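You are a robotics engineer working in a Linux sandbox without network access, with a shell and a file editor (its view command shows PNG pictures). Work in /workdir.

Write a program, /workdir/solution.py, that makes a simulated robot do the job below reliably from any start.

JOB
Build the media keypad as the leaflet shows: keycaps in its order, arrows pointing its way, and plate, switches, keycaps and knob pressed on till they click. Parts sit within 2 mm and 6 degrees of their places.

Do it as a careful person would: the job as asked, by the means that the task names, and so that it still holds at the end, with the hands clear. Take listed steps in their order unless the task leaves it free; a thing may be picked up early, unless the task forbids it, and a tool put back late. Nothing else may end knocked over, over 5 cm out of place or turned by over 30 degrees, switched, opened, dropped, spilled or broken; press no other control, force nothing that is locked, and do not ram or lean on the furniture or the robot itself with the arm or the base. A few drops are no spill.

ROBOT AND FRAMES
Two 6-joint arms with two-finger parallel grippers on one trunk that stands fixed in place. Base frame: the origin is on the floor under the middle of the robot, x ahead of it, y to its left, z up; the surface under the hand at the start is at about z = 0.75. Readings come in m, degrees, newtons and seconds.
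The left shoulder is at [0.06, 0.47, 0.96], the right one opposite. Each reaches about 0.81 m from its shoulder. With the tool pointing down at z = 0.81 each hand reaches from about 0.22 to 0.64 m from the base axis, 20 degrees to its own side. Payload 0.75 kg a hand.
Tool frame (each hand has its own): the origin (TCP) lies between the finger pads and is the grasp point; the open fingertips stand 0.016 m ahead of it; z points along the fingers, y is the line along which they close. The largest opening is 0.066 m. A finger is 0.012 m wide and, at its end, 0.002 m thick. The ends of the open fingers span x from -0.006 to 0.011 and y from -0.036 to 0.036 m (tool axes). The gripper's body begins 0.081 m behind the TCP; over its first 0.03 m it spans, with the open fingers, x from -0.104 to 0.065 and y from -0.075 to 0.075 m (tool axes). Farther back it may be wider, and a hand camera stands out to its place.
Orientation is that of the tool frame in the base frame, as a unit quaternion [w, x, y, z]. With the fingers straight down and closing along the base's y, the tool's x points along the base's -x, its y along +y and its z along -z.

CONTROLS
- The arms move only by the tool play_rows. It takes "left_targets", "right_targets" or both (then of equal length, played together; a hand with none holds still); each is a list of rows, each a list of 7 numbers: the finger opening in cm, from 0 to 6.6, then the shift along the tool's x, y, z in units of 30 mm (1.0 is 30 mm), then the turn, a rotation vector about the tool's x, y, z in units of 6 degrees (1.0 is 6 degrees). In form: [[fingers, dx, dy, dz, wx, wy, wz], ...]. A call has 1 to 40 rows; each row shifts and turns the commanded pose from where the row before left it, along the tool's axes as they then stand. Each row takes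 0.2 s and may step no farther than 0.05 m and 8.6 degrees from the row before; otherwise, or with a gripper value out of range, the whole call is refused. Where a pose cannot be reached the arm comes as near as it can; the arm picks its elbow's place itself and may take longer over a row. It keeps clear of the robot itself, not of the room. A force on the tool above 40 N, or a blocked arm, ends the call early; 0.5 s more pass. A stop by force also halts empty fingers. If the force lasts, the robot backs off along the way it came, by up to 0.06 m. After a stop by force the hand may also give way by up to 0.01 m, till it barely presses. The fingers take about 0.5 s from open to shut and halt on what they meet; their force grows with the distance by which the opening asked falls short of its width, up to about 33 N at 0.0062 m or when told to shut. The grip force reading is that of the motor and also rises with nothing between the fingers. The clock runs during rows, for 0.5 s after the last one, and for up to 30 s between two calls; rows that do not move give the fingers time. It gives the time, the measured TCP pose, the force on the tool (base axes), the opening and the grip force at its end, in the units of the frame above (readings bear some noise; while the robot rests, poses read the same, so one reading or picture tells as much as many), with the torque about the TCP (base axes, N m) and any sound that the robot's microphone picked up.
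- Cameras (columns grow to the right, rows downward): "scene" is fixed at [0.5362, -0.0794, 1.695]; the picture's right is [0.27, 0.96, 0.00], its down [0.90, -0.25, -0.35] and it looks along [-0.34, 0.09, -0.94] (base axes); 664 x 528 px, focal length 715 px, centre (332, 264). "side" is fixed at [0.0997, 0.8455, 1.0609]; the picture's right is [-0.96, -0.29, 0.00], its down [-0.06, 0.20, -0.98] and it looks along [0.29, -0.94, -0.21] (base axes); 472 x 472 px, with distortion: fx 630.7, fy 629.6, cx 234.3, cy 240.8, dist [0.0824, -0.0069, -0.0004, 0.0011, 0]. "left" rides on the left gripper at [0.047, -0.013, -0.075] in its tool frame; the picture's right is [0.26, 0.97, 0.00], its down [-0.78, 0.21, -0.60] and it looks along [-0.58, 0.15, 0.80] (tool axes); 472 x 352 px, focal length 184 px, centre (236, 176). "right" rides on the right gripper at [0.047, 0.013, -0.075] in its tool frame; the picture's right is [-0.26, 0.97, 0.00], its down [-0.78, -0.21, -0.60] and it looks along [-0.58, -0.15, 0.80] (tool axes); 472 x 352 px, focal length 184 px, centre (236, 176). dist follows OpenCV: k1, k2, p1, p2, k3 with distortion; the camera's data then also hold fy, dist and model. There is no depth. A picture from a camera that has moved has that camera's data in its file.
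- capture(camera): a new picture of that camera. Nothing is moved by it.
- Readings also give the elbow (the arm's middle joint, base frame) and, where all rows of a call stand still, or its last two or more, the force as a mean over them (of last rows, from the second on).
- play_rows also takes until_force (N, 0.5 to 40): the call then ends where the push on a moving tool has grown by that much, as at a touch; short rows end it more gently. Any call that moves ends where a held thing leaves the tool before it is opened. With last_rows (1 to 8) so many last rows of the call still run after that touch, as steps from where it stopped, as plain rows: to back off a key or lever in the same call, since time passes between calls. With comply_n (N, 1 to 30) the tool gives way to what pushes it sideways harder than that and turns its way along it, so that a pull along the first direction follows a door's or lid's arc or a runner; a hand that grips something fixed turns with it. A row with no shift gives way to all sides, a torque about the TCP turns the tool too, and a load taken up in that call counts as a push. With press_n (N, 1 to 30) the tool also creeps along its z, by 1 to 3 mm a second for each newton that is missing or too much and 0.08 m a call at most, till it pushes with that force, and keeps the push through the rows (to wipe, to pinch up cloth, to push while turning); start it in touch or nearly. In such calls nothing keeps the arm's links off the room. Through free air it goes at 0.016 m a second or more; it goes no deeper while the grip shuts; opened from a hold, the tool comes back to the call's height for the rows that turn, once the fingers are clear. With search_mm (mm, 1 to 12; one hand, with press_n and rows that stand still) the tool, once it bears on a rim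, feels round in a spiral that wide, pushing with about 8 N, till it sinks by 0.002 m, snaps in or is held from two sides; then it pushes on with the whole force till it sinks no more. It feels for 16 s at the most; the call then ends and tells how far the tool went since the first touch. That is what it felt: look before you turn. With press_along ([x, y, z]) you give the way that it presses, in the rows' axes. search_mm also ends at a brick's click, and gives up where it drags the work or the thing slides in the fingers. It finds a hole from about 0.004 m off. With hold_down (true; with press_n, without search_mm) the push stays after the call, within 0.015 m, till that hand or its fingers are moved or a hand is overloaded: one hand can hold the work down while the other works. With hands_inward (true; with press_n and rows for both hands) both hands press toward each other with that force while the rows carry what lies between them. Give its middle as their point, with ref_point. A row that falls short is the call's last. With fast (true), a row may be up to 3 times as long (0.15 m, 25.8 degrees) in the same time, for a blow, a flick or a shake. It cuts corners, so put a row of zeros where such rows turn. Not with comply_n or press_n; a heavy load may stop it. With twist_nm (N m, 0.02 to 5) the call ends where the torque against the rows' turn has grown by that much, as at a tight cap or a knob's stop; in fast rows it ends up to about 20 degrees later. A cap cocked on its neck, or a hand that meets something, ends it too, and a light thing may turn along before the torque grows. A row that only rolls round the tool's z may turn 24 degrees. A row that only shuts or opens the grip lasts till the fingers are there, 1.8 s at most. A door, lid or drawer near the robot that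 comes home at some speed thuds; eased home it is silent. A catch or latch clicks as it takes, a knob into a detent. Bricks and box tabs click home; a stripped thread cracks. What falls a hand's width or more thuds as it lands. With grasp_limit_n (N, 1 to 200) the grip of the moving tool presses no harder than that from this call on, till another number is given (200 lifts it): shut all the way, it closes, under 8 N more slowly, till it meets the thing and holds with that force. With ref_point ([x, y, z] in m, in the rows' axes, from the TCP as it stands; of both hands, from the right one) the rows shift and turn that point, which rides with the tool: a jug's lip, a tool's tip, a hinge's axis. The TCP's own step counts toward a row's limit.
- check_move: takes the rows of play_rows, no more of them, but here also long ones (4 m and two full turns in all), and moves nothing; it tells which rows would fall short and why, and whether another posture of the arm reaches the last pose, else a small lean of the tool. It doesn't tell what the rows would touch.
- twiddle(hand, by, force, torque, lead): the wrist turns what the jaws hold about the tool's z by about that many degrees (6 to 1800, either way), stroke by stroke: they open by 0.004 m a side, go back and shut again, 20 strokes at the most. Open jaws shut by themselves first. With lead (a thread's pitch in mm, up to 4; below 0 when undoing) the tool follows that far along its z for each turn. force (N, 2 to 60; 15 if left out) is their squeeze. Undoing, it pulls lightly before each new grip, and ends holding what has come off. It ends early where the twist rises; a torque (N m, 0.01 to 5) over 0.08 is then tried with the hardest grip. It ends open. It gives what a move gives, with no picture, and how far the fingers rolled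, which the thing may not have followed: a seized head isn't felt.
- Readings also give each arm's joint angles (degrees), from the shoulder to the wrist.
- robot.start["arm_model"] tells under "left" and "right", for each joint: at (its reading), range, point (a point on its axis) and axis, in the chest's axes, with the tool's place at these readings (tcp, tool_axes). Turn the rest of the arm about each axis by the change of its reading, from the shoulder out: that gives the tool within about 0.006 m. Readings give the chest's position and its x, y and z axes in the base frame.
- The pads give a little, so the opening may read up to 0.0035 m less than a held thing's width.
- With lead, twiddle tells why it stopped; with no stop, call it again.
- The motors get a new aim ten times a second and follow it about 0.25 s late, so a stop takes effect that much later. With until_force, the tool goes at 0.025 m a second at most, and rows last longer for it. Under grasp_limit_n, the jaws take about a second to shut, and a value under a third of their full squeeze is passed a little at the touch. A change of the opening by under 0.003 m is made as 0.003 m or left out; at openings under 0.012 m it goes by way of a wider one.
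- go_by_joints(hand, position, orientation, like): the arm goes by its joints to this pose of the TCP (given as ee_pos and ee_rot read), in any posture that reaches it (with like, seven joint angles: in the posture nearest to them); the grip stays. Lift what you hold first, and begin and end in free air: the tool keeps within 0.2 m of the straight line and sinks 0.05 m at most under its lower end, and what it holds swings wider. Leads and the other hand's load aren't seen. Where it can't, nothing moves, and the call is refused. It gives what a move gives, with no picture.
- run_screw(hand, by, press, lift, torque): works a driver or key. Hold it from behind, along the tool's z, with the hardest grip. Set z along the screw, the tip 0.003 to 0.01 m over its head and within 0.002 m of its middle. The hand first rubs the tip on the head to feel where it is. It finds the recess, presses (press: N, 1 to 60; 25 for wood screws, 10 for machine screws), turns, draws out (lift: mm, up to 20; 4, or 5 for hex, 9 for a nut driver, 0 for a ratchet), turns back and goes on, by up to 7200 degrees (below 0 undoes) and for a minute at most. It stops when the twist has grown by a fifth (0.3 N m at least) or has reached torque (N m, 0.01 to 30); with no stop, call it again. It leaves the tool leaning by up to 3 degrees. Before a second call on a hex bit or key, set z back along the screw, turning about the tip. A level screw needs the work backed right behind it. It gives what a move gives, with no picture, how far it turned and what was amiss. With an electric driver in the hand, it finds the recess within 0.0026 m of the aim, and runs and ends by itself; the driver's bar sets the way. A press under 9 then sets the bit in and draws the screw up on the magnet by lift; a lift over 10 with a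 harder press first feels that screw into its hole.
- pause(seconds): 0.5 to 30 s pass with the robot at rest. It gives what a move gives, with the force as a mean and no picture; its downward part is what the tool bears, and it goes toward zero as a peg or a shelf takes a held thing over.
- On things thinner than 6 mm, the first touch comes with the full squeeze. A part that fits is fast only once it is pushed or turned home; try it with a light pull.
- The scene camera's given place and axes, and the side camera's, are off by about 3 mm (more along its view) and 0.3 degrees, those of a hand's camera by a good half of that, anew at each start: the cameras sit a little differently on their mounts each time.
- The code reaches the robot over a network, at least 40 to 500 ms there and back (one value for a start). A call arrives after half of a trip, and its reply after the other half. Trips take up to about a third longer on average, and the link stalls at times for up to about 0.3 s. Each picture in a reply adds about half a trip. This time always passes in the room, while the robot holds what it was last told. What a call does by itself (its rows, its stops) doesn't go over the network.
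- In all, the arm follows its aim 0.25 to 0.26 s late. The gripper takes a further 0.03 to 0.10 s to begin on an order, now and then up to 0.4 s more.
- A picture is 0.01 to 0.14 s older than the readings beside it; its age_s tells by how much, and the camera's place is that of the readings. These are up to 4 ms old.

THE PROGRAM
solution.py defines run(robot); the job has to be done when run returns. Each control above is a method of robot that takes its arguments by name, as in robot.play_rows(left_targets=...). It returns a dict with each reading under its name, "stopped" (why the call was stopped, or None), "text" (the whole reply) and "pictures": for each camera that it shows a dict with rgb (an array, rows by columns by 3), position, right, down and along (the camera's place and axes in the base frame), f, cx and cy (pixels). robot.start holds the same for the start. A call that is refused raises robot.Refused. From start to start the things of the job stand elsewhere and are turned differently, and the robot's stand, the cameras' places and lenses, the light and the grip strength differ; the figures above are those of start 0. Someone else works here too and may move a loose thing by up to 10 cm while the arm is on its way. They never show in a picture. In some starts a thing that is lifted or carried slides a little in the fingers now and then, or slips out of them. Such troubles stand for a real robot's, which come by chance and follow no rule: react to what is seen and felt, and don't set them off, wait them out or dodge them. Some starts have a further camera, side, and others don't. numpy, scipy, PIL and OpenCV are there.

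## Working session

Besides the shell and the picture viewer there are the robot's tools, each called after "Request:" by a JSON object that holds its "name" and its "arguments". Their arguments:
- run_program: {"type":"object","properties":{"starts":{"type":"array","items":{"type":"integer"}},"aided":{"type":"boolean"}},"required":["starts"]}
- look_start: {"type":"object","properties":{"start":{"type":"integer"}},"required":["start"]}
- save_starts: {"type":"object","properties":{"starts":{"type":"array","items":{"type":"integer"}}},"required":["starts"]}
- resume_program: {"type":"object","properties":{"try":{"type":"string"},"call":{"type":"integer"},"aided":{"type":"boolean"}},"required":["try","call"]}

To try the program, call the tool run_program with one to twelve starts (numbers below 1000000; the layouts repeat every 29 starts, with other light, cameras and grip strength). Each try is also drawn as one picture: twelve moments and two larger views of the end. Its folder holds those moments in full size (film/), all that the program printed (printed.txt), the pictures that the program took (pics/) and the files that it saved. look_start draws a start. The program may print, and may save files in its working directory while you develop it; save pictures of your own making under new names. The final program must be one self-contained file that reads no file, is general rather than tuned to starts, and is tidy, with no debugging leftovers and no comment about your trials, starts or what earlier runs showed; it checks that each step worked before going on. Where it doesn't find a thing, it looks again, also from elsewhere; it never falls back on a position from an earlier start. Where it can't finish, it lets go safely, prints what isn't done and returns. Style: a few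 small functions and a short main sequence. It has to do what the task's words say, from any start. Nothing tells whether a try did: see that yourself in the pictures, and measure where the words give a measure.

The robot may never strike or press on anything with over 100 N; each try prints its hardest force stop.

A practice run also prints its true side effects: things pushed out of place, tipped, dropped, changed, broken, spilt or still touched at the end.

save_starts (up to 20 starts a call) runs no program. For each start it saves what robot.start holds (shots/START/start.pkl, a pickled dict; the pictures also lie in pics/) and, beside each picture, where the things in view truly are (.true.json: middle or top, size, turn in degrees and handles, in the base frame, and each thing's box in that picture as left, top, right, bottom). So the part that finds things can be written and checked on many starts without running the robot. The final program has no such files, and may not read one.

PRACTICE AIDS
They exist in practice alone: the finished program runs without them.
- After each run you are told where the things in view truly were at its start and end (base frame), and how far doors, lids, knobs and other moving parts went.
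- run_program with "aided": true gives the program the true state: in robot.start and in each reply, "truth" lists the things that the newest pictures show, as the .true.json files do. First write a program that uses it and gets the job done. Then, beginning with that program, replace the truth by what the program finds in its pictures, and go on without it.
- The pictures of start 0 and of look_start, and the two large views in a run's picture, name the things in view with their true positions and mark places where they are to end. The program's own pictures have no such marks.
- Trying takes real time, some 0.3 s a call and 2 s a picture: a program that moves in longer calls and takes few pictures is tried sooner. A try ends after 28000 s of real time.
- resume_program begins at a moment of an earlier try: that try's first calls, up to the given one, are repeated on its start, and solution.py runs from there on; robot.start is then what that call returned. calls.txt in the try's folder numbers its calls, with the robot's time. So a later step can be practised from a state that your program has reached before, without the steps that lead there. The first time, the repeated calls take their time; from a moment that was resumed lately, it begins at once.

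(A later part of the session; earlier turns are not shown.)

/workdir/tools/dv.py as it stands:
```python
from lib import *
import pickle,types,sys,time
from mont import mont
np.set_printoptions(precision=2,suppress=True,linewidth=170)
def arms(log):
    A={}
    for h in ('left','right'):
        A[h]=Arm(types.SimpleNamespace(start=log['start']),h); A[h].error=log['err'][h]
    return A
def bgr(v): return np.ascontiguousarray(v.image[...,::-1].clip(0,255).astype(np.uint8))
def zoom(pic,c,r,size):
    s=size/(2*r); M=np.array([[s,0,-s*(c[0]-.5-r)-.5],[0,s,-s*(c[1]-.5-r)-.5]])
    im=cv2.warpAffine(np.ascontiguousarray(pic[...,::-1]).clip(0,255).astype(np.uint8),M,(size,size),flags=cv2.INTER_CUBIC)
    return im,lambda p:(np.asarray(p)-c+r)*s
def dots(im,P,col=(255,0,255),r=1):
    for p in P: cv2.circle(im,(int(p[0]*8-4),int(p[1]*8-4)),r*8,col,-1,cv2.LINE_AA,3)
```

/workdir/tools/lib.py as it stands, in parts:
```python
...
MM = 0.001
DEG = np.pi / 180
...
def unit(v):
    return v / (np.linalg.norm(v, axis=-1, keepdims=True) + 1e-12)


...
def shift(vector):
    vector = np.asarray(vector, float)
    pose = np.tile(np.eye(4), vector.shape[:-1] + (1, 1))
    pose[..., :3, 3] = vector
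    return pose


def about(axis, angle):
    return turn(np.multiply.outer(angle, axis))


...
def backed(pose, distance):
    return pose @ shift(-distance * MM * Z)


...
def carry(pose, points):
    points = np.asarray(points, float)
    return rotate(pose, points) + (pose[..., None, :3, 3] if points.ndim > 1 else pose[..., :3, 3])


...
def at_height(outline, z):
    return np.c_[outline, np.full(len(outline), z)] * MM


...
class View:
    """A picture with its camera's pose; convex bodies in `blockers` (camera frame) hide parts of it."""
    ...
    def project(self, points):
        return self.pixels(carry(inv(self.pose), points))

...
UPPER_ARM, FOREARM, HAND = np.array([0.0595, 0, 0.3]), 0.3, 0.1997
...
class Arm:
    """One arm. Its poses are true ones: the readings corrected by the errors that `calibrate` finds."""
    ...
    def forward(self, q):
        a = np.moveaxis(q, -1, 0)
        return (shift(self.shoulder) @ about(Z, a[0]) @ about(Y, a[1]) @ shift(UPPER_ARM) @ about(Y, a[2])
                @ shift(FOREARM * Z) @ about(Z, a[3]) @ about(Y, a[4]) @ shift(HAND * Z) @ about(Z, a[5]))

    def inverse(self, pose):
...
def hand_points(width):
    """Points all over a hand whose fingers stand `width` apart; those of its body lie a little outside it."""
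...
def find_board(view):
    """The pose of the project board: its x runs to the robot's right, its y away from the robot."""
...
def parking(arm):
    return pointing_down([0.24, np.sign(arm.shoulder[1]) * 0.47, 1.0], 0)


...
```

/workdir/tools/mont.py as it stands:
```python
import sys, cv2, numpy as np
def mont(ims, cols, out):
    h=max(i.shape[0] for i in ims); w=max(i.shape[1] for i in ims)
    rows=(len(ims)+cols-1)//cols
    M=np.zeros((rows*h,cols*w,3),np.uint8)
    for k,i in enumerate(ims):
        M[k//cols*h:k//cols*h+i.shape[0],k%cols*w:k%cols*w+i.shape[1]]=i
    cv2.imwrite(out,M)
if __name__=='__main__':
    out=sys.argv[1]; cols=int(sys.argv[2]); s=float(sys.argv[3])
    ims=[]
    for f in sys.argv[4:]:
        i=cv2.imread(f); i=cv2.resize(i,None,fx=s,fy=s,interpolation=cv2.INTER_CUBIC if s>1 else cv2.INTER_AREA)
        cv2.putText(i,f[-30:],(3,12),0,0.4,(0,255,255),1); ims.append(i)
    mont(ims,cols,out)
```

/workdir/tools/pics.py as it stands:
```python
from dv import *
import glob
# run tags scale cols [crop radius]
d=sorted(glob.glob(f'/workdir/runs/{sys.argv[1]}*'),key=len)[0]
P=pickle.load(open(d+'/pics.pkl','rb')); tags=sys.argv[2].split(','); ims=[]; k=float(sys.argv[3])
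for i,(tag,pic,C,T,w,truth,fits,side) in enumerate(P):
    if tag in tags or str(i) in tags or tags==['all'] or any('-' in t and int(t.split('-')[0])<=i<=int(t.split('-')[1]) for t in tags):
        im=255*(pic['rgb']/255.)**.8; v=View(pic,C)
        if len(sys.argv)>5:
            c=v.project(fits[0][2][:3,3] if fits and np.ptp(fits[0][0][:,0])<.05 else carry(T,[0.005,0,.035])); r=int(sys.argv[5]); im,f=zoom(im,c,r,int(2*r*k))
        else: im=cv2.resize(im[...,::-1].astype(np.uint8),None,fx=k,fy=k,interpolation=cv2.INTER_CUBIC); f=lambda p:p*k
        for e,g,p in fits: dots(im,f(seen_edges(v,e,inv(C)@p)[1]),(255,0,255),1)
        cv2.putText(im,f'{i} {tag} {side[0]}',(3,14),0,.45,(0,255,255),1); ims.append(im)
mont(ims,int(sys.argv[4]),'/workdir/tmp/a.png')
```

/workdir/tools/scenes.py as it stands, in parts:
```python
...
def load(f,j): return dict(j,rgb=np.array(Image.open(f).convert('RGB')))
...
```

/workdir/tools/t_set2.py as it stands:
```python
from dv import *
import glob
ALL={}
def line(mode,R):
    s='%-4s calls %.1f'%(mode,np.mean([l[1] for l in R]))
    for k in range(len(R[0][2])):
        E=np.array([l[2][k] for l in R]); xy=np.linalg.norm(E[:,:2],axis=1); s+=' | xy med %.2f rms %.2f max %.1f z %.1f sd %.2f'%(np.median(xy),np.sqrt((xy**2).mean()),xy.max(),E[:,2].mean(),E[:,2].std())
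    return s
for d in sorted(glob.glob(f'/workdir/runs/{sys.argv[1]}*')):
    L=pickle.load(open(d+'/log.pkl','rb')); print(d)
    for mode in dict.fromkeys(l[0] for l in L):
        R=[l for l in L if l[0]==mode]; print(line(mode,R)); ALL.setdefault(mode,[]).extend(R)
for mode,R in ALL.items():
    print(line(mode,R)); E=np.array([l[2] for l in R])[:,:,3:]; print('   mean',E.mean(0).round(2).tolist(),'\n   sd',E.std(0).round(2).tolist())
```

```bash
cd /workdir/tools; python3 t_set2.py 042
```

```text
/workdir/runs/042_start0
A    calls 2.0 | xy med 0.33 rms 0.41 max 0.7 z -0.1 sd 0.39 | xy med 0.61 rms 0.70 max 1.1 z 0.2 sd 0.71 | xy med 0.48 rms 0.58 max 1.0 z 0.6 sd 0.83
B    calls 2.2 | xy med 0.45 rms 0.63 max 1.8 z -0.3 sd 0.71 | xy med 0.61 rms 0.65 max 1.0 z -0.2 sd 0.77 | xy med 0.79 rms 0.82 max 1.2 z 0.1 sd 0.63
C    calls 2.8 | xy med 0.53 rms 0.67 max 1.6 z -0.2 sd 0.59 | xy med 0.82 rms 0.94 max 1.7 z 0.5 sd 0.75 | xy med 0.97 rms 1.20 max 2.0 z 0.5 sd 0.93
D    calls 2.3 | xy med 0.41 rms 0.43 max 0.7 z -0.1 sd 0.50 | xy med 0.50 rms 0.64 max 1.1 z 0.3 sd 0.62 | xy med 0.57 rms 0.75 max 1.4 z 0.2 sd 0.48
/workdir/runs/042_start1
A    calls 3.3 | xy med 0.50 rms 0.89 max 2.0 z 0.1 sd 0.53 | xy med 0.68 rms 0.72 max 1.1 z 0.1 sd 0.67 | xy med 0.70 rms 0.99 max 2.5 z 0.0 sd 0.91
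B    calls 3.9 | xy med 0.61 rms 1.11 max 2.2 z -0.0 sd 0.91 | xy med 1.18 rms 1.44 max 2.8 z -0.2 sd 1.07 | xy med 1.15 rms 1.36 max 2.5 z 0.2 sd 1.24
C    calls 4.5 | xy med 1.21 rms 1.51 max 3.0 z -0.3 sd 1.66 | xy med 1.39 rms 1.90 max 3.4 z 0.3 sd 0.96 | xy med 1.48 rms 1.84 max 3.1 z 1.4 sd 1.28
D    calls 3.7 | xy med 0.53 rms 0.78 max 1.4 z 0.1 sd 0.91 | xy med 0.64 rms 0.97 max 1.7 z 0.2 sd 0.96 | xy med 0.87 rms 1.01 max 1.8 z 0.4 sd 0.73
/workdir/runs/042_start10
A    calls 4.3 | xy med 0.84 rms 1.12 max 2.3 z 0.3 sd 0.69 | xy med 0.48 rms 0.84 max 1.9 z -0.1 sd 0.76 | xy med 0.68 rms 0.96 max 1.6 z 0.4 sd 0.98
B    calls 4.1 | xy med 0.59 rms 1.05 max 2.2 z -0.1 sd 0.60 | xy med 0.88 rms 1.15 max 2.1 z 0.3 sd 1.03 | xy med 1.27 rms 1.29 max 2.0 z 0.1 sd 1.17
C    calls 4.7 | xy med 1.22 rms 1.37 max 2.3 z 0.5 sd 1.53 | xy med 1.22 rms 1.37 max 2.4 z 0.7 sd 1.80 | xy med 1.36 rms 1.44 max 2.6 z 0.4 sd 1.86
D    calls 4.0 | xy med 0.79 rms 1.14 max 2.5 z 0.2 sd 0.65 | xy med 1.10 rms 1.49 max 3.1 z 0.3 sd 0.97 | xy med 0.93 rms 1.42 max 3.1 z 0.5 sd 0.89
/workdir/runs/042_start19
A    calls 3.2 | xy med 0.59 rms 0.89 max 2.2 z -0.1 sd 0.93 | xy med 0.77 rms 0.88 max 1.5 z -0.1 sd 0.70 | xy med 0.56 rms 0.71 max 1.3 z 0.0 sd 0.86
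B    calls 4.2 | xy med 1.02 rms 1.18 max 2.2 z -0.1 sd 0.98 | xy med 1.05 rms 1.43 max 3.1 z -0.4 sd 1.02 | xy med 0.90 rms 1.53 max 3.0 z -0.1 sd 1.24
C    calls 4.6 | xy med 0.95 rms 1.40 max 2.7 z 0.2 sd 0.99 | xy med 1.26 rms 1.31 max 2.4 z 0.5 sd 1.59 | xy med 1.57 rms 1.66 max 2.9 z 0.7 sd 1.78
D    calls 3.9 | xy med 0.59 rms 0.83 max 1.8 z -0.2 sd 1.01 | xy med 0.80 rms 0.95 max 2.2 z 0.3 sd 0.69 | xy med 0.97 rms 1.20 max 2.7 z 0.4 sd 0.92
/workdir/runs/042_start26
A    calls 3.2 | xy med 0.42 rms 0.63 max 1.6 z 0.2 sd 0.66 | xy med 0.53 rms 0.63 max 1.0 z -0.0 sd 0.37 | xy med 0.72 rms 0.86 max 1.5 z 0.3 sd 0.77
B    calls 3.4 | xy med 0.49 rms 0.75 max 2.3 z -0.1 sd 0.86 | xy med 0.71 rms 0.99 max 2.6 z 0.2 sd 0.74 | xy med 0.71 rms 0.86 max 1.9 z 0.1 sd 0.64
C    calls 4.7 | xy med 0.57 rms 1.18 max 2.3 z 0.1 sd 1.20 | xy med 1.07 rms 1.11 max 2.1 z 0.4 sd 1.51 | xy med 1.52 rms 1.91 max 3.5 z 0.2 sd 1.20
D    calls 3.1 | xy med 0.49 rms 0.66 max 1.4 z 0.2 sd 0.59 | xy med 0.75 rms 0.89 max 1.6 z 0.6 sd 0.53 | xy med 0.87 rms 0.89 max 1.5 z 0.5 sd 0.62
/workdir/runs/042_start4
A    calls 3.8 | xy med 0.72 rms 1.12 max 2.3 z 0.1 sd 0.93 | xy med 0.98 rms 1.02 max 1.7 z 0.0 sd 1.19 | xy med 0.86 rms 1.07 max 2.1 z 0.4 sd 0.98
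B    calls 4.1 | xy med 0.56 rms 0.88 max 1.8 z -0.1 sd 0.73 | xy med 0.75 rms 0.92 max 1.5 z 0.1 sd 0.75 | xy med 0.87 rms 1.02 max 1.8 z 0.2 sd 0.79
C    calls 4.9 | xy med 1.61 rms 1.75 max 3.0 z -0.9 sd 1.95 | xy med 1.77 rms 2.04 max 3.7 z 0.2 sd 1.87 | xy med 1.11 rms 1.37 max 2.7 z 0.5 sd 1.28
D    calls 3.9 | xy med 0.98 rms 1.08 max 2.0 z -0.1 sd 0.91 | xy med 0.74 rms 0.99 max 2.4 z 0.6 sd 0.79 | xy med 0.89 rms 1.19 max 2.2 z 0.4 sd 0.88
A    calls 3.3 | xy med 0.51 rms 0.88 max 2.3 z 0.1 sd 0.73 | xy med 0.68 rms 0.81 max 1.9 z 0.0 sd 0.78 | xy med 0.64 rms 0.88 max 2.5 z 0.3 sd 0.92
   mean [[-0.02, 0.0, -0.02, 0.02, 0.05, -0.04], [0.0, 0.05, -0.08, 0.04, 0.12, -0.03], [-0.01, 0.02, -0.1, 0.03, 0.13, -0.05]] 
   sd [[0.11, 0.18, 0.24, 0.16, 0.28, 0.2], [0.07, 0.15, 0.23, 0.13, 0.25, 0.16], [0.06, 0.15, 0.23, 0.11, 0.25, 0.15]]
B    calls 3.6 | xy med 0.54 rms 0.95 max 2.3 z -0.1 sd 0.81 | xy med 0.87 rms 1.13 max 3.1 z -0.0 sd 0.94 | xy med 0.92 rms 1.18 max 3.0 z 0.1 sd 1.00
   mean [[0.01, 0.0, 0.02, 0.02, -0.02, -0.02], [0.05, 0.01, -0.01, 0.03, 0.03, 0.03], [0.07, 0.01, -0.02, 0.03, 0.03, 0.05]] 
   sd [[0.11, 0.17, 0.26, 0.16, 0.27, 0.23], [0.1, 0.19, 0.28, 0.16, 0.27, 0.21], [0.09, 0.19, 0.29, 0.17, 0.26, 0.22]]
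C    calls 4.3 | xy med 0.82 rms 1.36 max 3.0 z -0.1 sd 1.46 | xy med 1.18 rms 1.50 max 3.7 z 0.4 sd 1.48 | xy med 1.32 rms 1.59 max 3.5 z 0.6 sd 1.47
   mean [[-0.01, 0.01, -0.01, 0.01, 0.03, -0.02], [0.03, -0.07, 0.03, -0.02, -0.04, 0.02], [0.01, -0.05, -0.04, -0.01, 0.03, 0.02]] 
   sd [[0.11, 0.2, 0.28, 0.13, 0.27, 0.2], [0.12, 0.2, 0.25, 0.11, 0.23, 0.17], [0.11, 0.19, 0.28, 0.13, 0.27, 0.19]]
D    calls 3.5 | xy med 0.59 rms 0.85 max 2.5 z 0.0 sd 0.80 | xy med 0.75 rms 1.02 max 3.1 z 0.4 sd 0.79 | xy med 0.89 rms 1.10 max 3.1 z 0.4 sd 0.78
   mean [[0.0, 0.02, -0.04, -0.0, 0.03, 0.0], [0.03, 0.0, -0.09, 0.02, 0.07, 0.03], [0.05, -0.01, -0.08, 0.02, 0.06, 0.05]] 
   sd [[0.09, 0.16, 0.27, 0.14, 0.25, 0.23], [0.09, 0.17, 0.3, 0.16, 0.25, 0.23], [0.1, 0.17, 0.29, 0.15, 0.25, 0.25]]
```

```bash
cd /workdir && grep -B12 -A14 "held thing left" runs/041_start26/out.txt | cut -c1-170 | head -40; sed -n 150,162p runs/041_start26/calls.txt; echo; grep -B10 -A8 "not in the left" runs/041_start26/out.txt | cut -c1-170; echo;  grep -B14 -A8 "not in the left" runs/041_start1/out.txt | cut -c1-170
```

```text
  > inspect #139 t172  Thing(None [478. 154. 767.])
   pic15 switch 0.73 T0 | switch 0.73 T0 | switch 0.57 T5 | switch 0.56 T6 | switch 0.56 T5
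  < Thing(switch [479. 155. 768.] T0) True
  > choose_grasp #145 t179  Thing(switch [479. 155. 768.] T0) 0
  < choose_grasp left [0.0 3.5 23.8 -127.3 127.3 0.0] 0.366
  > pick_up #145 t179  left Thing(switch [479. 155. 768.] T0)
   reach_for pic16 q0.45 [0.2 0.4 0.0 0.1 0.1 -0.1]
   settle 3 [-0.0 -0.7 -0.0 0.2 0.3 -0.1]
   slide [-1.3 0.8 1.0 -0.4 -0.2 -0.1] F [-9.2  7.6  2.3]
   width 0.0143
   measure_held pic17 q0.46 [0.1 -0.8 -0.3 -2.5 0.2 -0.2]
  > insert #157 t194 
   !! 158 ['heard: thud'] stopped in row 2 (left hand): the held thing left the tool; the commanded pose is now the measured one [-7.8, 6.6, 1.0]
   TROUBLE the left arm was stopped: stopped in row 2 (left hand): the held thing left the tool; the commanded pose is now the measured one
 > recover #158 t196 
  > free_hands #158 t196 
  > survey #161 t199 
  < [461. -45.]yel [587.  93.]red [619. -30.]whi [420. 168.]yel [398.   6.]blu [519.  45.]gre [537.  84.]whi [527. -48.]whi [466. 199.]whi [ 519. -114.]bla
 > fit_small #164 t203  switch -35.050
  > inspect #164 t203  Thing(None [ 519. -114.  756.])
   pic20 switch 0.49 T145 | switch 0.49 T145 | white  0.39 T0 | white  0.35 T0 | switch 0.33 T141
  < Thing(switch [ 521. -115.  758.] T145) True
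  > choose_grasp #170 t212  Thing(switch [ 521. -115.  758.] T145) 0
  < choose_grasp right [-13.7 0.0 4.5 0.0 65.0 0.0] 2.671
  > pick_up #170 t212  right Thing(switch [ 521. -115.  758.] T145)
   reach_for pic21 q0.30 [-0.5 -0.2 0.4 -0.6 -0.1 -0.8]
   settle 2 [0.2 -0.0 0.1 -0.3 -0.2 0.2]
   slide [-1.5 1.1 0.1 -0.1 -0.2 0.0] F [-8.6 -6.9  2.4]
150 187.1 s play_rows
151 188.7 s play_rows
152 190.2 s play_rows
153 191.8 s play_rows
154 192.6 s play_rows
155 193.5 s play_rows
156 194.5 s play_rows
157 194.5 s capture
158 195.8 s play_rows
159 196.7 s play_rows
160 197.9 s play_rows
161 199.0 s play_rows
162 202.1 s play_rows

  > inspect #254 t342  Thing(None [466. 199. 767.])
   pic33 switch 0.76 T0 | switch 0.76 T0 | switch 0.61 T3 | switch 0.60 T3 | switch 0.60 T4
  < Thing(switch [467. 200. 768.] T0) True
  > choose_grasp #260 t348  Thing(switch [467. 200. 768.] T0) 0
  < choose_grasp left [-3.5 0.0 23.8 -180.0 0.0 0.0] 0.142
  > pick_up #260 t348  left Thing(switch [467. 200. 768.] T0)
   reach_for pic34 q0.51 [-0.6 -0.2 0.0 -0.2 0.1 0.1]
   settle 3 [0.1 -0.1 -0.6 -0.0 0.2 0.1]
   slide [-1.0 0.1 0.6 -0.2 -0.2 -0.2] F [-1.6  1.3  3.3]
   width 0.0121
   TROUBLE the switch is not in the left hand as it should be
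 > recover #271 t365 
  > free_hands #271 t365 
  > survey #274 t368 
  < [461. -45.]yel [587.  93.]red [619. -30.]whi [420. 168.]yel [398.   6.]blu [519.  44.]gre [539.  84.]whi [466. 201.]whi [527. -48.]whi
 > fit_small #277 t372  switch -16.000
  > inspect #277 t372  Thing(None [539.  84. 767.])
   pic38 switch 0.78 T0 | switch 0.78 T0 | switch 0.62 T1 | switch 0.62 T1 | switch 0.61 T1
  < Thing(switch [539.  85. 768.] T0) True

  > set_down #504 t750  right
   settle 5 [-0.1 0.6 -0.9 -0.0 -0.1 -0.0]
   slide [0.3 0.4 -0.4 0.1 -0.2 0.1] F [ -7.  -13.8   4.2]
  < set_down Thing(switch [297.   5. 769.])
  > inspect #515 t769  Thing(switch [297.   5. 769.])
   pic70 switch 0.65 T0 | switch 0.64 T0 | switch 0.48 T1 | switch 0.48 T1 | switch 0.48 T1
  < Thing(switch [298.   8. 768.] T0) True
  > choose_grasp #523 t782  Thing(switch [298.   8. 768.] T0) 3
  < choose_grasp left [-3.5 0.0 23.8 -180.0 0.0 0.0] 0.614
  > pick_up #523 t782  left Thing(switch [298.   8. 768.] T0)
   reach_for pic71 q0.50 [-0.2 -0.3 0.0 0.1 -0.1 0.7]
   settle 5 [-0.7 0.8 -1.2 -0.2 0.0 0.0]
   slide [-0.6 -1.6 1.0 0.3 0.0 0.2] F [-3.   3.5  3.4]
   width 0.0
   TROUBLE the switch is not in the left hand as it should be
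 > recover #535 t801 
  > free_hands #535 t801 
  > survey #538 t805 
  < [361. -76.]yel [361. -18.]yel [ 386. -172.]whi [ 369. -228.]blu [427. -60.]red [ 276. -233.]gre [270. 151.]whi [353.  12.]whi
 > fit_small #541 t811  switch 3.050
  > inspect #541 t811  Thing(None [ 386. -172.  767.])
   pic74 white  0.96 T0 | white  0.96 T0 | white  0.79 T0 | white  0.78 T0 | white  0.76 T0
  < Thing(white keycap [ 385. -172.  766.] T0) True
```

```bash
cd /workdir && for s in 0 17 10; do echo == $s; grep -B7 -A12 "no longer" runs/041_start$s/out.txt | cut -c1-170; done
```

```text
== 0
  > inspect #591 t921  Thing(red keycap [343.  24. 770.])
   pic89 red ke 1.31 T0 | red ke 1.31 T0 | red ke 1.14 T0 | red ke 1.13 T0 | red ke 1.13 T0
  < Thing(red keycap [343.  22. 766.] T0) True
  > choose_grasp #599 t936  Thing(red keycap [343.  22. 766.] T0) 6
  < choose_grasp left [-0.0 -3.5 18.0 127.3 127.3 -0.0] 0.444
  > pick_up #599 t936  left Thing(red keycap [343.  22. 766.] T0)
   reach_for pic90 q0.01 [-0.0 -0.9 0.0 0.0 -0.0 -0.1]
   TROUBLE the red keycap is no longer where it was
 > recover #602 t946 
  > free_hands #602 t946 
  > survey #604 t949 
  < [ 311. -265.]yel [407.  26.]red
 > fit_small #607 t954  red keycap 22.100
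  > inspect #607 t954  Thing(None [407.  26. 767.])
   pic93 red ke 1.32 T0 | red ke 1.32 T0 | red ke 1.16 T0 | red ke 1.15 T0 | red ke 1.15 T0
  < Thing(red keycap [406.  27. 766.] T0) True
  > choose_grasp #613 t965  Thing(red keycap [406.  27. 766.] T0) 0
  < choose_grasp left [-3.5 0.0 18.0 -180.0 0.0 0.0] 1.636
  > pick_up #613 t965  left Thing(red keycap [406.  27. 766.] T0)
   reach_for pic94 q0.65 [-0.3 0.1 0.0 0.6 -0.2 -0.7]
== 17
  > inspect #113 t154  Thing(None [315.  27. 767.])
   pic12 switch 0.89 T0 | switch 0.89 T0 | switch 0.72 T0 | switch 0.72 T0 | switch 0.71 T0
  < Thing(switch [314.  29. 768.] T0) True
  > choose_grasp #119 t162  Thing(switch [314.  29. 768.] T0) 0
  < choose_grasp left [-3.5 0.0 23.8 -180.0 0.0 0.0] 0.213
  > pick_up #119 t162  left Thing(switch [314.  29. 768.] T0)
   reach_for pic13 q0.00 [0.5 -0.1 0.0 -0.0 0.0 -0.1]
   TROUBLE the switch is no longer where it was
 > recover #122 t172 
  > free_hands #122 t172 
  > survey #124 t176 
  < [ 442. -264.]yel [ 509. -118.]yel [ 472. -233.]red [ 385. -232.]blu [429.  17.]whi [ 504. -205.]gre [ 320. -225.]whi [477.  24.]whi [379.  58.]whi [376. -21.]whi [ 30
 > fit_small #127 t180  switch -54.100
  > inspect #127 t180  Thing(None [429.  17. 767.])
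   pic16 white  1.07 T0 | white  1.07 T0 | white  0.86 T1 | white  0.84 T4 | switch 0.74 T0
  < Thing(white keycap [429.  19. 766.] T0) True
  > inspect #133 t192  Thing(None [ 320. -225.  767.])
   pic18 switch 0.80 T0 | switch 0.80 T0 | switch 0.63 T0 | switch 0.63 T0 | switch 0.62 T0
  < Thing(switch [ 319. -221.  768.] T0) True
  > choose_grasp #141 t207  Thing(switch [ 319. -221.  768.] T0) 0
== 10
   > move_big #45 t55  circuit board case 5.800
    > measure_big #45 t55  case
     measure_big pic1 q0.87 [-0.7 0.4 0.2 0.1 0.1 -0.3]
     measure_big pic1 q0.87 [0.7 -0.4 0.2 -0.1 -0.1 -0.3]
    > measure_big #48 t58  circuit board
     measure_big pic2 q0.25 [0.9 0.9 -0.8 0.0 -0.2 -0.0]
     measure_big pic2 q0.26 [-1.0 -0.6 0.6 0.1 0.7 -0.1]
     TROUBLE the circuit board is no longer where it was
 > recover #51 t62 
  > free_hands #51 t62 
  > find_big #53 t64  circuit board
  > survey #59 t74 
  < [421. 461.]bla [346. 145.]yel [327. -71.]yel [423.  70.]red [334. 102.]blu [289. 163.]gre [338. 473.]bla [313.  15.]whi [204. -60.]whi [434. 487.]bla [406.   4.]whi [
 > fit_circuit_board #62 t80 
  > put_on_pins #62 t80  circuit board 19.200
   > move_big #62 t80  circuit board
    > measure_big #62 t80  circuit board
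     measure_big pic6 q0.79 [0.4 -0.1 0.4 0.0 -0.1 0.0]
     measure_big pic6 q0.59 [-0.2 0.0 0.4 0.0 0.1 0.0]
    settle 2 [0.3 0.1 -0.5 -0.3 0.2 0.1]
```

```bash
cd /workdir/tools && python3 pics.py 041_start26 32-35 1.0 4 && cp ../tmp/a.png ../tmp/b.png && python3 pics.py 041_start1 70,71,72 1.0 4 && cp ../tmp/a.png ../tmp/c.png && python3 pics.py 041_start10 0-4 0.8 4 && python3 - <<'EOF'
import cv2,numpy as np
ims=[cv2.imread('/workdir/tmp/%s.png'%n) for n in 'bca']; w=max(i.shape[1] for i in ims)
cv2.imwrite('/workdir/tmp/a.png',np.vstack([np.pad(i,((0,0),(0,w-i.shape[1]),(0,0))) for i in ims]))
EOF
```

```text
(no output)
```

View /workdir/tmp/a.png

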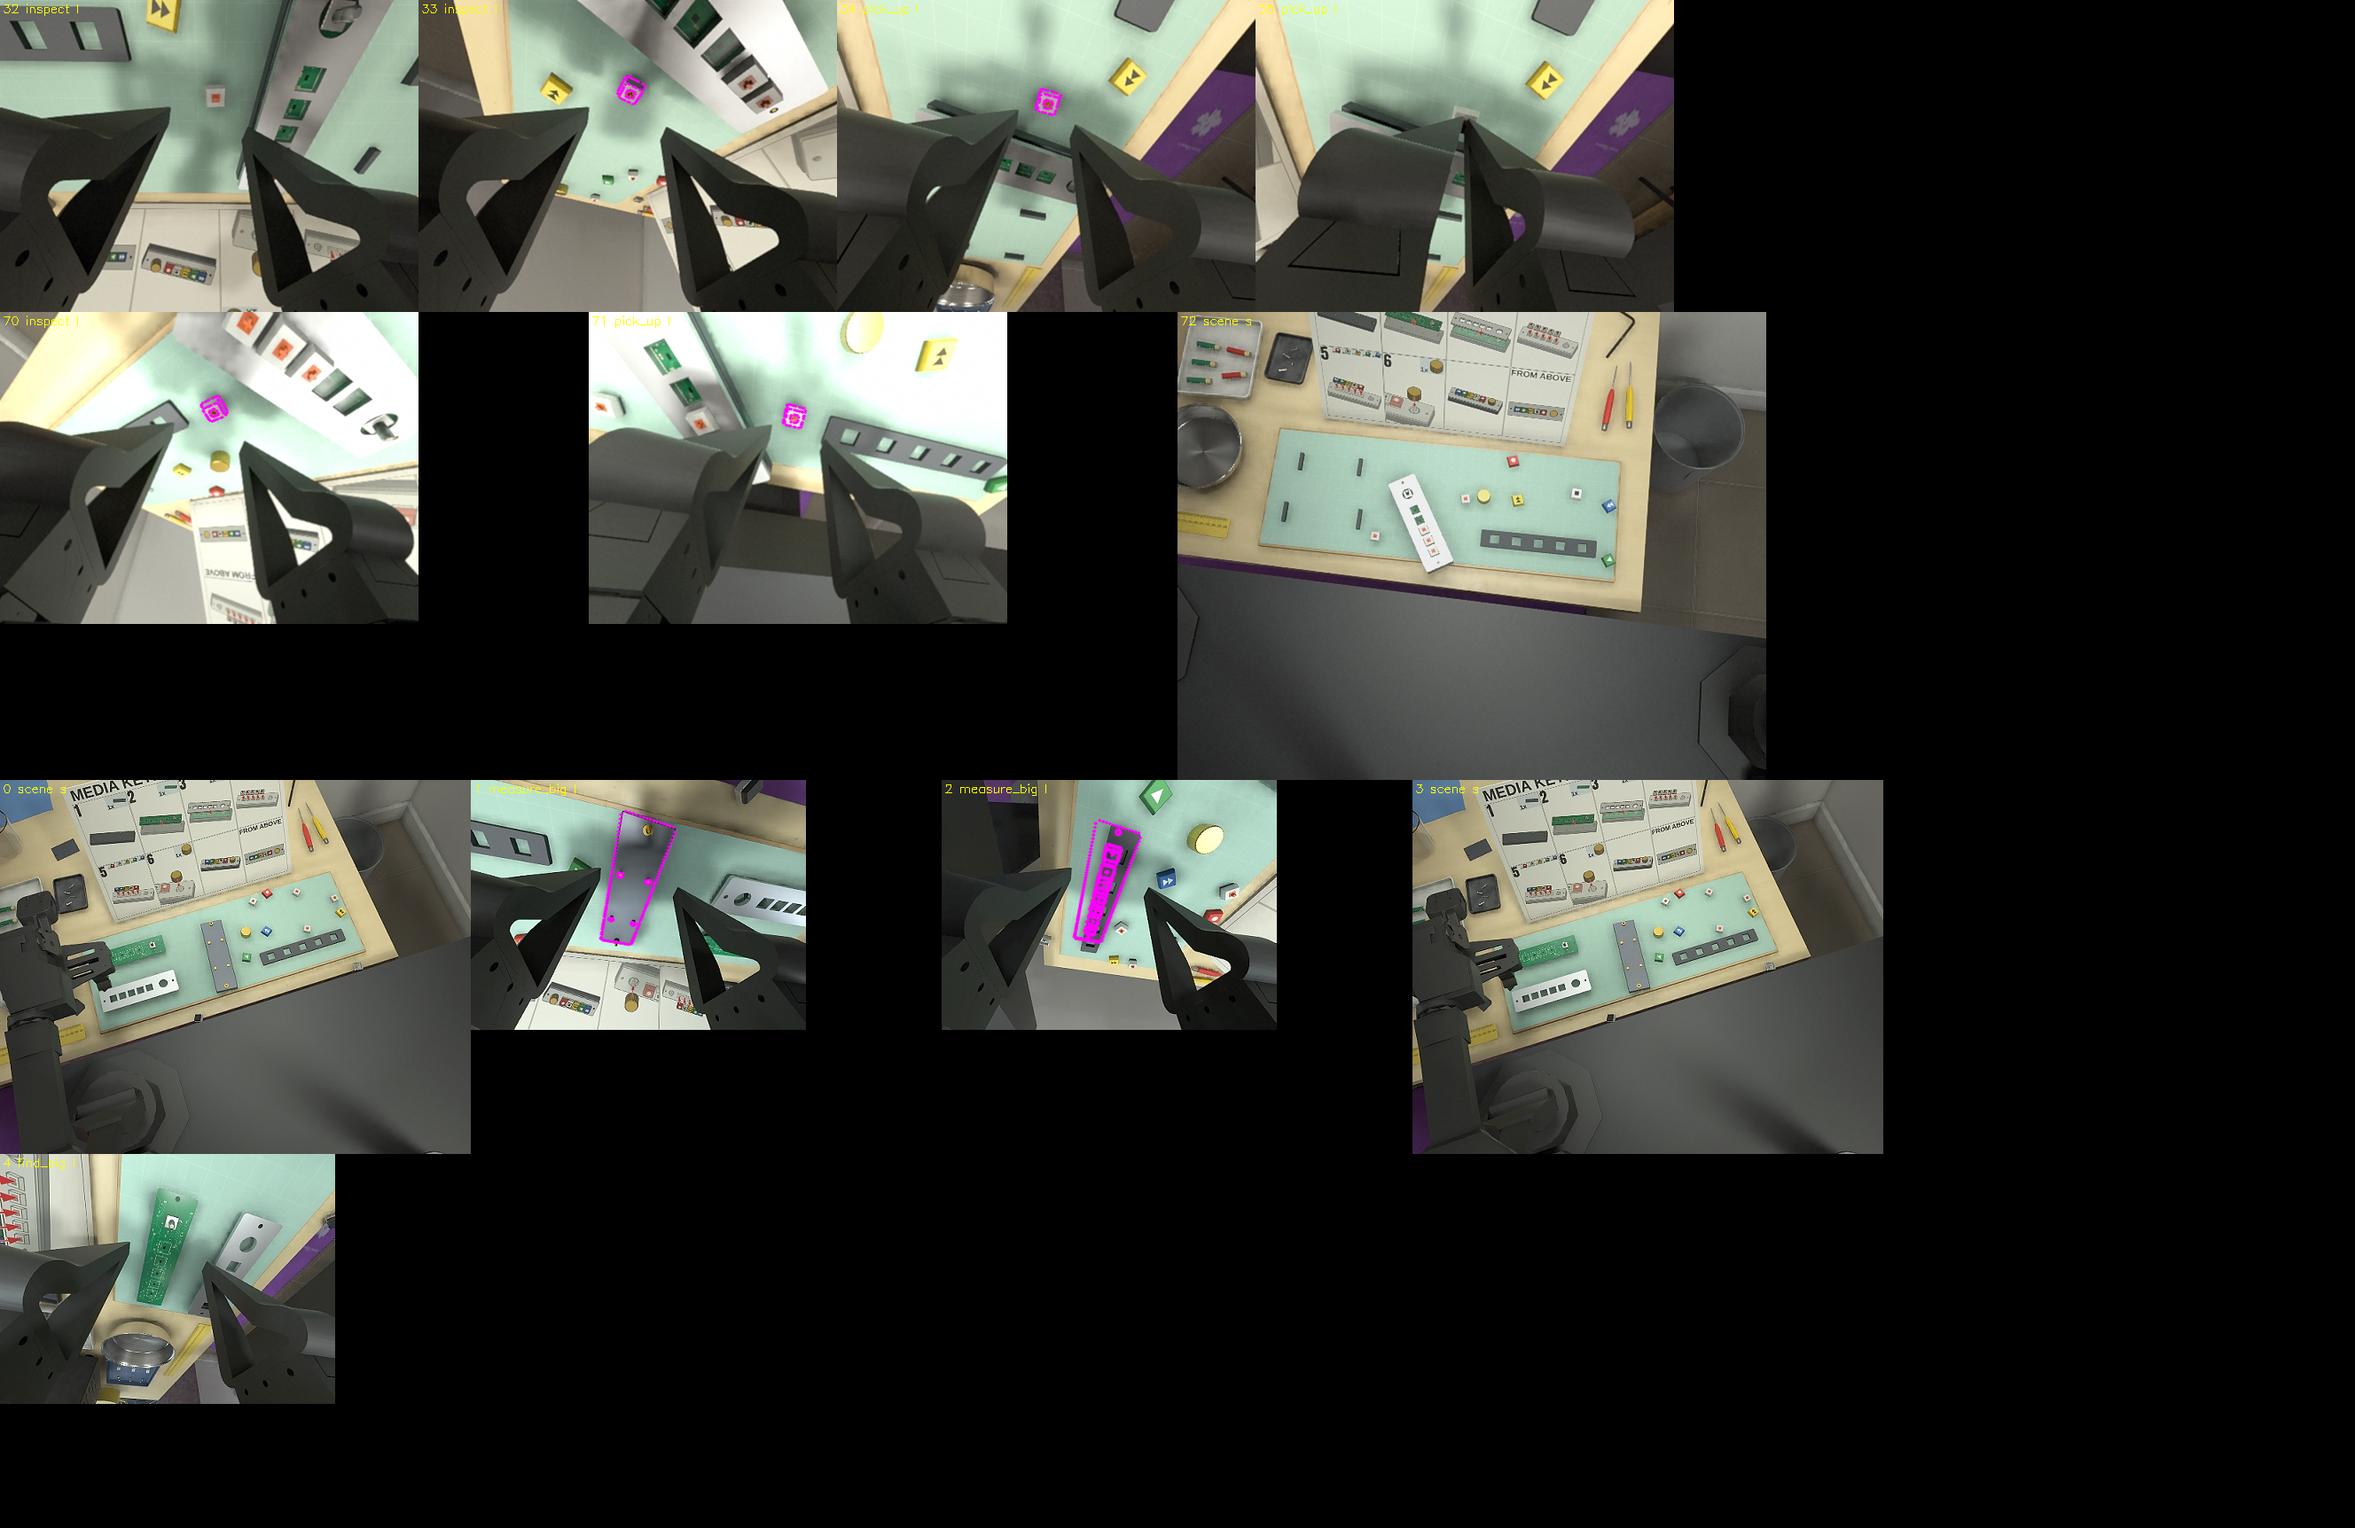

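```bash
cd /workdir && grep -B16 -m1 "no hand" runs/041_start19/out.txt | cut -c1-170; cat tools/dv.py | head -40; cd tools; python3 - <<'EOF'
from dv import *
import glob
for s in range(40):
    st=pickle.load(open(f'/workdir/shots/{s}/start.pkl','rb')); p=st['pictures']['scene']
    print(s,np.round(p['position'],2),p['rgb'].shape[:2],round(p['f']),end=' | ' if s%3<2 else '\n')
EOF
```

```text
    reach_for pic50 q0.70 [0.1 -0.8 0.0 0.5 0.4 0.4]
    settle 1 [0.5 0.3 -1.2 0.2 0.2 -0.2]
    slide [0.2 0.5 0.8 -0.1 0.0 0.0] F [-3.6 -6.6  2.2]
    width 0.017
    width 0.017
    > set_down #380 t628  right
     settle 3 [0.4 -0.2 0.9 0.0 0.1 0.1]
     slide [0.2 0.0 -0.8 -0.2 0.1 -0.1] F [ -7.9 -13.1   2.8]
    < set_down Thing(red keycap [377.   1. 767.])
  < make_room True
  > choose_grasp #389 t644  Thing(switch [335. -79. 768.] T0) 3
  < choose_grasp left [3.5 0.0 23.8 0.0 180.0 0.0] inf
  > make_room #389 t644  Thing(switch [335. -79. 768.] T0) inf
   > choose_any_grasp #389 t644  Thing(switch [335. -79. 768.] T0)
   < choose_any_grasp left [10.0 0.2 18.0 162.7 2.3 -75.7] inf 0.022
  < make_room False
  TROUBLE no hand can get at the switch
from lib import *
import pickle,types,sys,time
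from mont import mont
np.set_printoptions(precision=2,suppress=True,linewidth=170)
def arms(log):
    A={}
    for h in ('left','right'):
        A[h]=Arm(types.SimpleNamespace(start=log['start']),h); A[h].error=log['err'][h]
    return A
def bgr(v): return np.ascontiguousarray(v.image[...,::-1].clip(0,255).astype(np.uint8))
def zoom(pic,c,r,size):
    s=size/(2*r); M=np.array([[s,0,-s*(c[0]-.5-r)-.5],[0,s,-s*(c[1]-.5-r)-.5]])
    im=cv2.warpAffine(np.ascontiguousarray(pic[...,::-1]).clip(0,255).astype(np.uint8),M,(size,size),flags=cv2.INTER_CUBIC)
    return im,lambda p:(np.asarray(p)-c+r)*s
def dots(im,P,col=(255,0,255),r=1):
    for p in P: cv2.circle(im,(int(p[0]*8-4),int(p[1]*8-4)),r*8,col,-1,cv2.LINE_AA,3)
0 [ 0.54 -0.08  1.7 ] (528, 664) 715 | 1 [ 0.07 -0.04  1.72] (528, 664) 668 | 2 [0.21 0.12 1.77] (528, 664) 712
3 [0.19 0.23 1.79] (528, 664) 678 | 4 [ 0.46 -0.13  1.74] (528, 664) 660 | 5 [0.19 0.09 1.77] (528, 664) 725
6 [0.09 0.02 1.75] (528, 664) 666 | 7 [0.62 0.13 1.72] (528, 664) 725 | 8 [-0.08 -0.37  1.48] (528, 664) 680
9 [ 0.05 -0.23  1.71] (528, 664) 696 | 10 [-0.04  0.3   1.69] (528, 664) 655 | 11 [-0.04  0.17  1.69] (528, 664) 725
12 [ 0.62 -0.02  1.68] (528, 664) 725 | 13 [0.36 0.02 1.76] (528, 664) 617 | 14 [-0.07  0.24  1.69] (528, 664) 725
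15 [-0.1  -0.34  1.42] (528, 664) 725 | 16 [-0.04 -0.04  1.72] (528, 664) 725 | 17 [0.08 0.09 1.75] (528, 664) 725
18 [-0.04 -0.04  1.71] (528, 664) 695 | 19 [0.51 0.15 1.73] (528, 664) 664 | 20 [0.16 0.03 1.78] (528, 664) 641
21 [0.67 0.08 1.71] (528, 664) 681 | 22 [0.14 0.69 1.46] (528, 664) 656 | 23 [ 0.26 -0.06  1.8 ] (528, 664) 725
24 [0.17 0.11 1.74] (528, 664) 674 | 25 [ 0.07 -0.04  1.74] (528, 664) 725 | 26 [0.71 0.28 1.7 ] (528, 664) 707
27 [0.01 0.15 1.75] (528, 664) 725 | 28 [0.07 0.29 1.73] (528, 664) 714 | 29 [ 0.72 -0.06  1.59] (528, 664) 691
30 [ 0.37 -0.01  1.73] (528, 664) 699 | 31 [0.5  0.06 1.75] (528, 664) 721 | 32 [0.04 0.24 1.77] (528, 664) 703
33 [0.03 0.14 1.74] (528, 664) 716 | 34 [0.16 0.18 1.75] (528, 664) 725 | 35 [0.05 0.08 1.74] (528, 664) 716
36 [0.63 0.11 1.72] (528, 664) 725 | 37 [0.09 0.17 1.73] (528, 664) 685 | 38 [ 0.17 -0.06  1.76] (528, 664) 725
39 [0.33 0.2  1.74] (528, 664) 653 | 
```

```bash
cd /workdir/tools; python3 - <<'EOF'
from dv import *
ims=[]
for s in (8,10,15,22,1,14):
    st=pickle.load(open(f'/workdir/shots/{s}/start.pkl','rb')); p=st['pictures']['scene']; v=View(p); im=bgr(v)
    for y in (-0.6,-0.8,-1.0,0.8,1.0):
        P=v.project(np.array([[x,y,0] for x in np.arange(-0.2,1.6,.05)])); dots(im,P[(abs(P)<2000).all(1)],(0,255,255) if abs(y)==.8 else (255,0,255),1)
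    cv2.putText(im,str(s),(5,20),0,.7,(0,255,255),2); ims.append(cv2.resize(im,None,fx=.75,fy=.75))
mont(ims,3,'/workdir/tmp/a.png')
EOF
```

```text
(no output)
```

View /workdir/tmp/a.png

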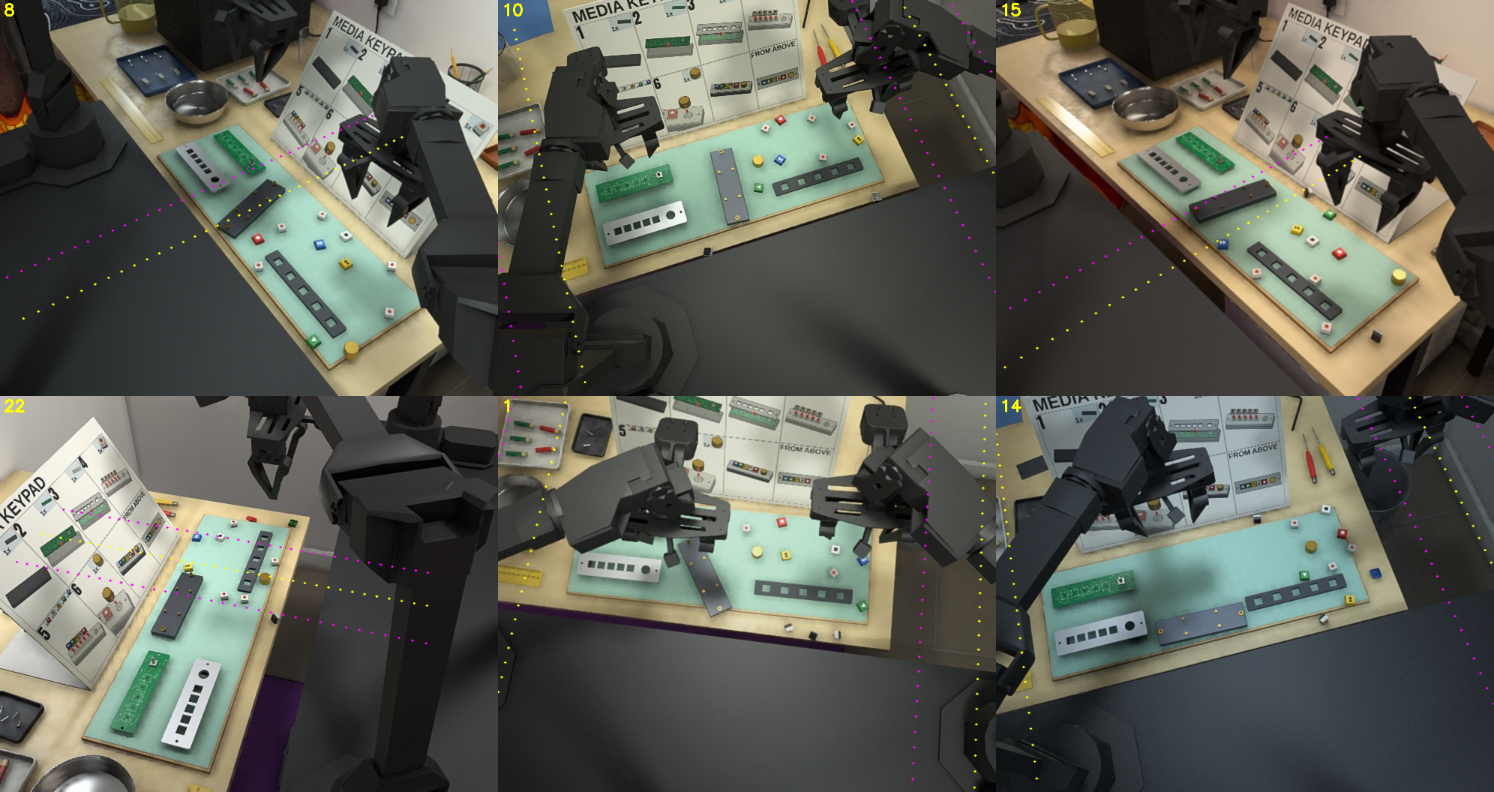

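```bash
cd /workdir/tools; cat truth.py | head -20; python3 - <<'EOF'
from dv import *
import json
def chain(arm,q):
    e=shift(arm.shoulder)@about(Z,q[0])@about(Y,q[1])@shift(UPPER_ARM); T=arm.forward(q); w=backed(T,HAND/MM)
    pts=[np.linspace(arm.shoulder,e[:3,3],8),np.linspace(e[:3,3],w[:3,3],8),carry(T,hand_points(66*MM))[::5]]
    return np.vstack(pts),np.r_[[.06]*16,[.012]*len(pts[2])]
for s in range(40):
    st=pickle.load(open(f'/workdir/shots/{s}/start.pkl','rb')); p=st['pictures']['scene']; c=np.array(p['position'])
    tr=json.load(open(glob.glob(f'/workdir/shots/{s}/pics/*scene*.true.json')[0])) if (glob:=__import__('glob')) else 0
    B,_=find_board(View(p)); G=carry(B,at_height(np.mgrid[-295:340:15,-135:136:15].reshape(2,-1).T,0)); out='%2d %s'%(s,c.round(2))
    for side in ('left','right'):
        a=Arm(types.SimpleNamespace(start=st),side); sg=np.sign(a.shoulder[1]); out+=' |'
        for sw in (-45,0,45,90):
            q=a.inverse(parking(a)); q[0]+=sg*sw*DEG; P,r=chain(a,q); d=unit(G-c); off=np.linalg.norm(np.cross((P-c)[None],d[:,None]),axis=2)
            out+=' %3d'%(100*(off<r).any(1).mean())
    print(out)
EOF
```

```text
import json,glob
def things(s):
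    out=[]
    for f in sorted(glob.glob(f'/workdir/shots/{s}/pics/*.true.json')):
        for t in json.load(open(f))['things']:
            if not any(o['name']==t['name'] and o['centre']==t['centre'] for o in out): out.append(t)
    return out
 0 [ 0.54 -0.08  1.7 ] |   0   0   0   0 |   0   0   0   0
 1 [ 0.07 -0.04  1.72] |   0   0   0   0 |   0   0   0   0
 2 [0.21 0.12 1.77] |   1   0   0   0 |   0   0   0   0
 3 [0.19 0.23 1.79] |  12   2   0   0 |   0   0   0   0
 4 [ 0.46 -0.13  1.74] |   0   0   0   0 |   0   0   0   0
 5 [0.19 0.09 1.77] |   0   0   0   0 |   0   0   0   0
 6 [0.09 0.02 1.75] |   0   0   0   0 |   0   0   0   0
 7 [0.62 0.13 1.72] |   0   0   0   0 |   0   0   0   0
 8 [-0.08 -0.37  1.48] |   0   0   0   0 |   0   0   0   6
 9 [ 0.05 -0.23  1.71] |   0   0   0   0 |   0   0   0   0
10 [-0.04  0.3   1.69] |  35   5   0  10 |   0   0   0   0
11 [-0.04  0.17  1.69] |   9   0   0   0 |   0   0   0   0
12 [ 0.62 -0.02  1.68] |   0   0   0   0 |   0   0   0   0
13 [0.36 0.02 1.76] |   0   0   0   0 |   0   0   0   0
14 [-0.07  0.24  1.69] |  29   3   0   9 |   0   0   0   0
15 [-0.1  -0.34  1.42] |   0   0   0   0 |   0   0   0   0
16 [-0.04 -0.04  1.72] |   3   0   0   0 |   0   0   0   0
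17 [0.08 0.09 1.75] |   0   0   0   0 |   0   0   0   0
18 [-0.04 -0.04  1.71] |   3   0   0   0 |   0   0   0   0
19 [0.51 0.15 1.73] |   0   0   0   0 |   0   0   0   0
20 [0.16 0.03 1.78] |   1   0   0   0 |   0   0   0   0
21 [0.67 0.08 1.71] |   0   0   0   0 |   0   0   0   0
22 [0.14 0.69 1.46] |  27  75  17   0 |   0   0   0   0
23 [ 0.26 -0.06  1.8 ] |   0   0   0   0 |   0   0   0   0
24 [0.17 0.11 1.74] |   0   0   0   0 |   0   0   0   0
25 [ 0.07 -0.04  1.74] |   0   0   0   0 |   0   0   0   0
26 [0.71 0.28 1.7 ] |   0   0   0   0 |   0   0   0   0
27 [0.01 0.15 1.75] |   8   0   0   0 |   0   0   0   0
28 [0.07 0.29 1.73] |  20   6   0   0 |   0   0   0   0
29 [ 0.72 -0.06  1.59] |   0   0   0   0 |   0   0   0   0
30 [ 0.37 -0.01  1.73] |   0   0   0   0 |   0   0   0   0
31 [0.5  0.06 1.75] |   0   0   0   0 |   0   0   0   0
32 [0.04 0.24 1.77] |  26   4   0   0 |   0   0   0   0
33 [0.03 0.14 1.74] |   1   0   0   0 |   0   0   0   0
34 [0.16 0.18 1.75] |   0   0   0   0 |   0   0   0   0
35 [0.05 0.08 1.74] |   1   0   0   0 |   0   0   0   0
36 [0.63 0.11 1.72] |   0   0   0   0 |   0   0   0   0
37 [0.09 0.17 1.73] |  11   0   0   0 |   0   0   0   0
38 [ 0.17 -0.06  1.76] |   0   0   0   0 |   0   0   0   0
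39 [0.33 0.2  1.74] |   2   0   0   0 |   0   0   0   0
```

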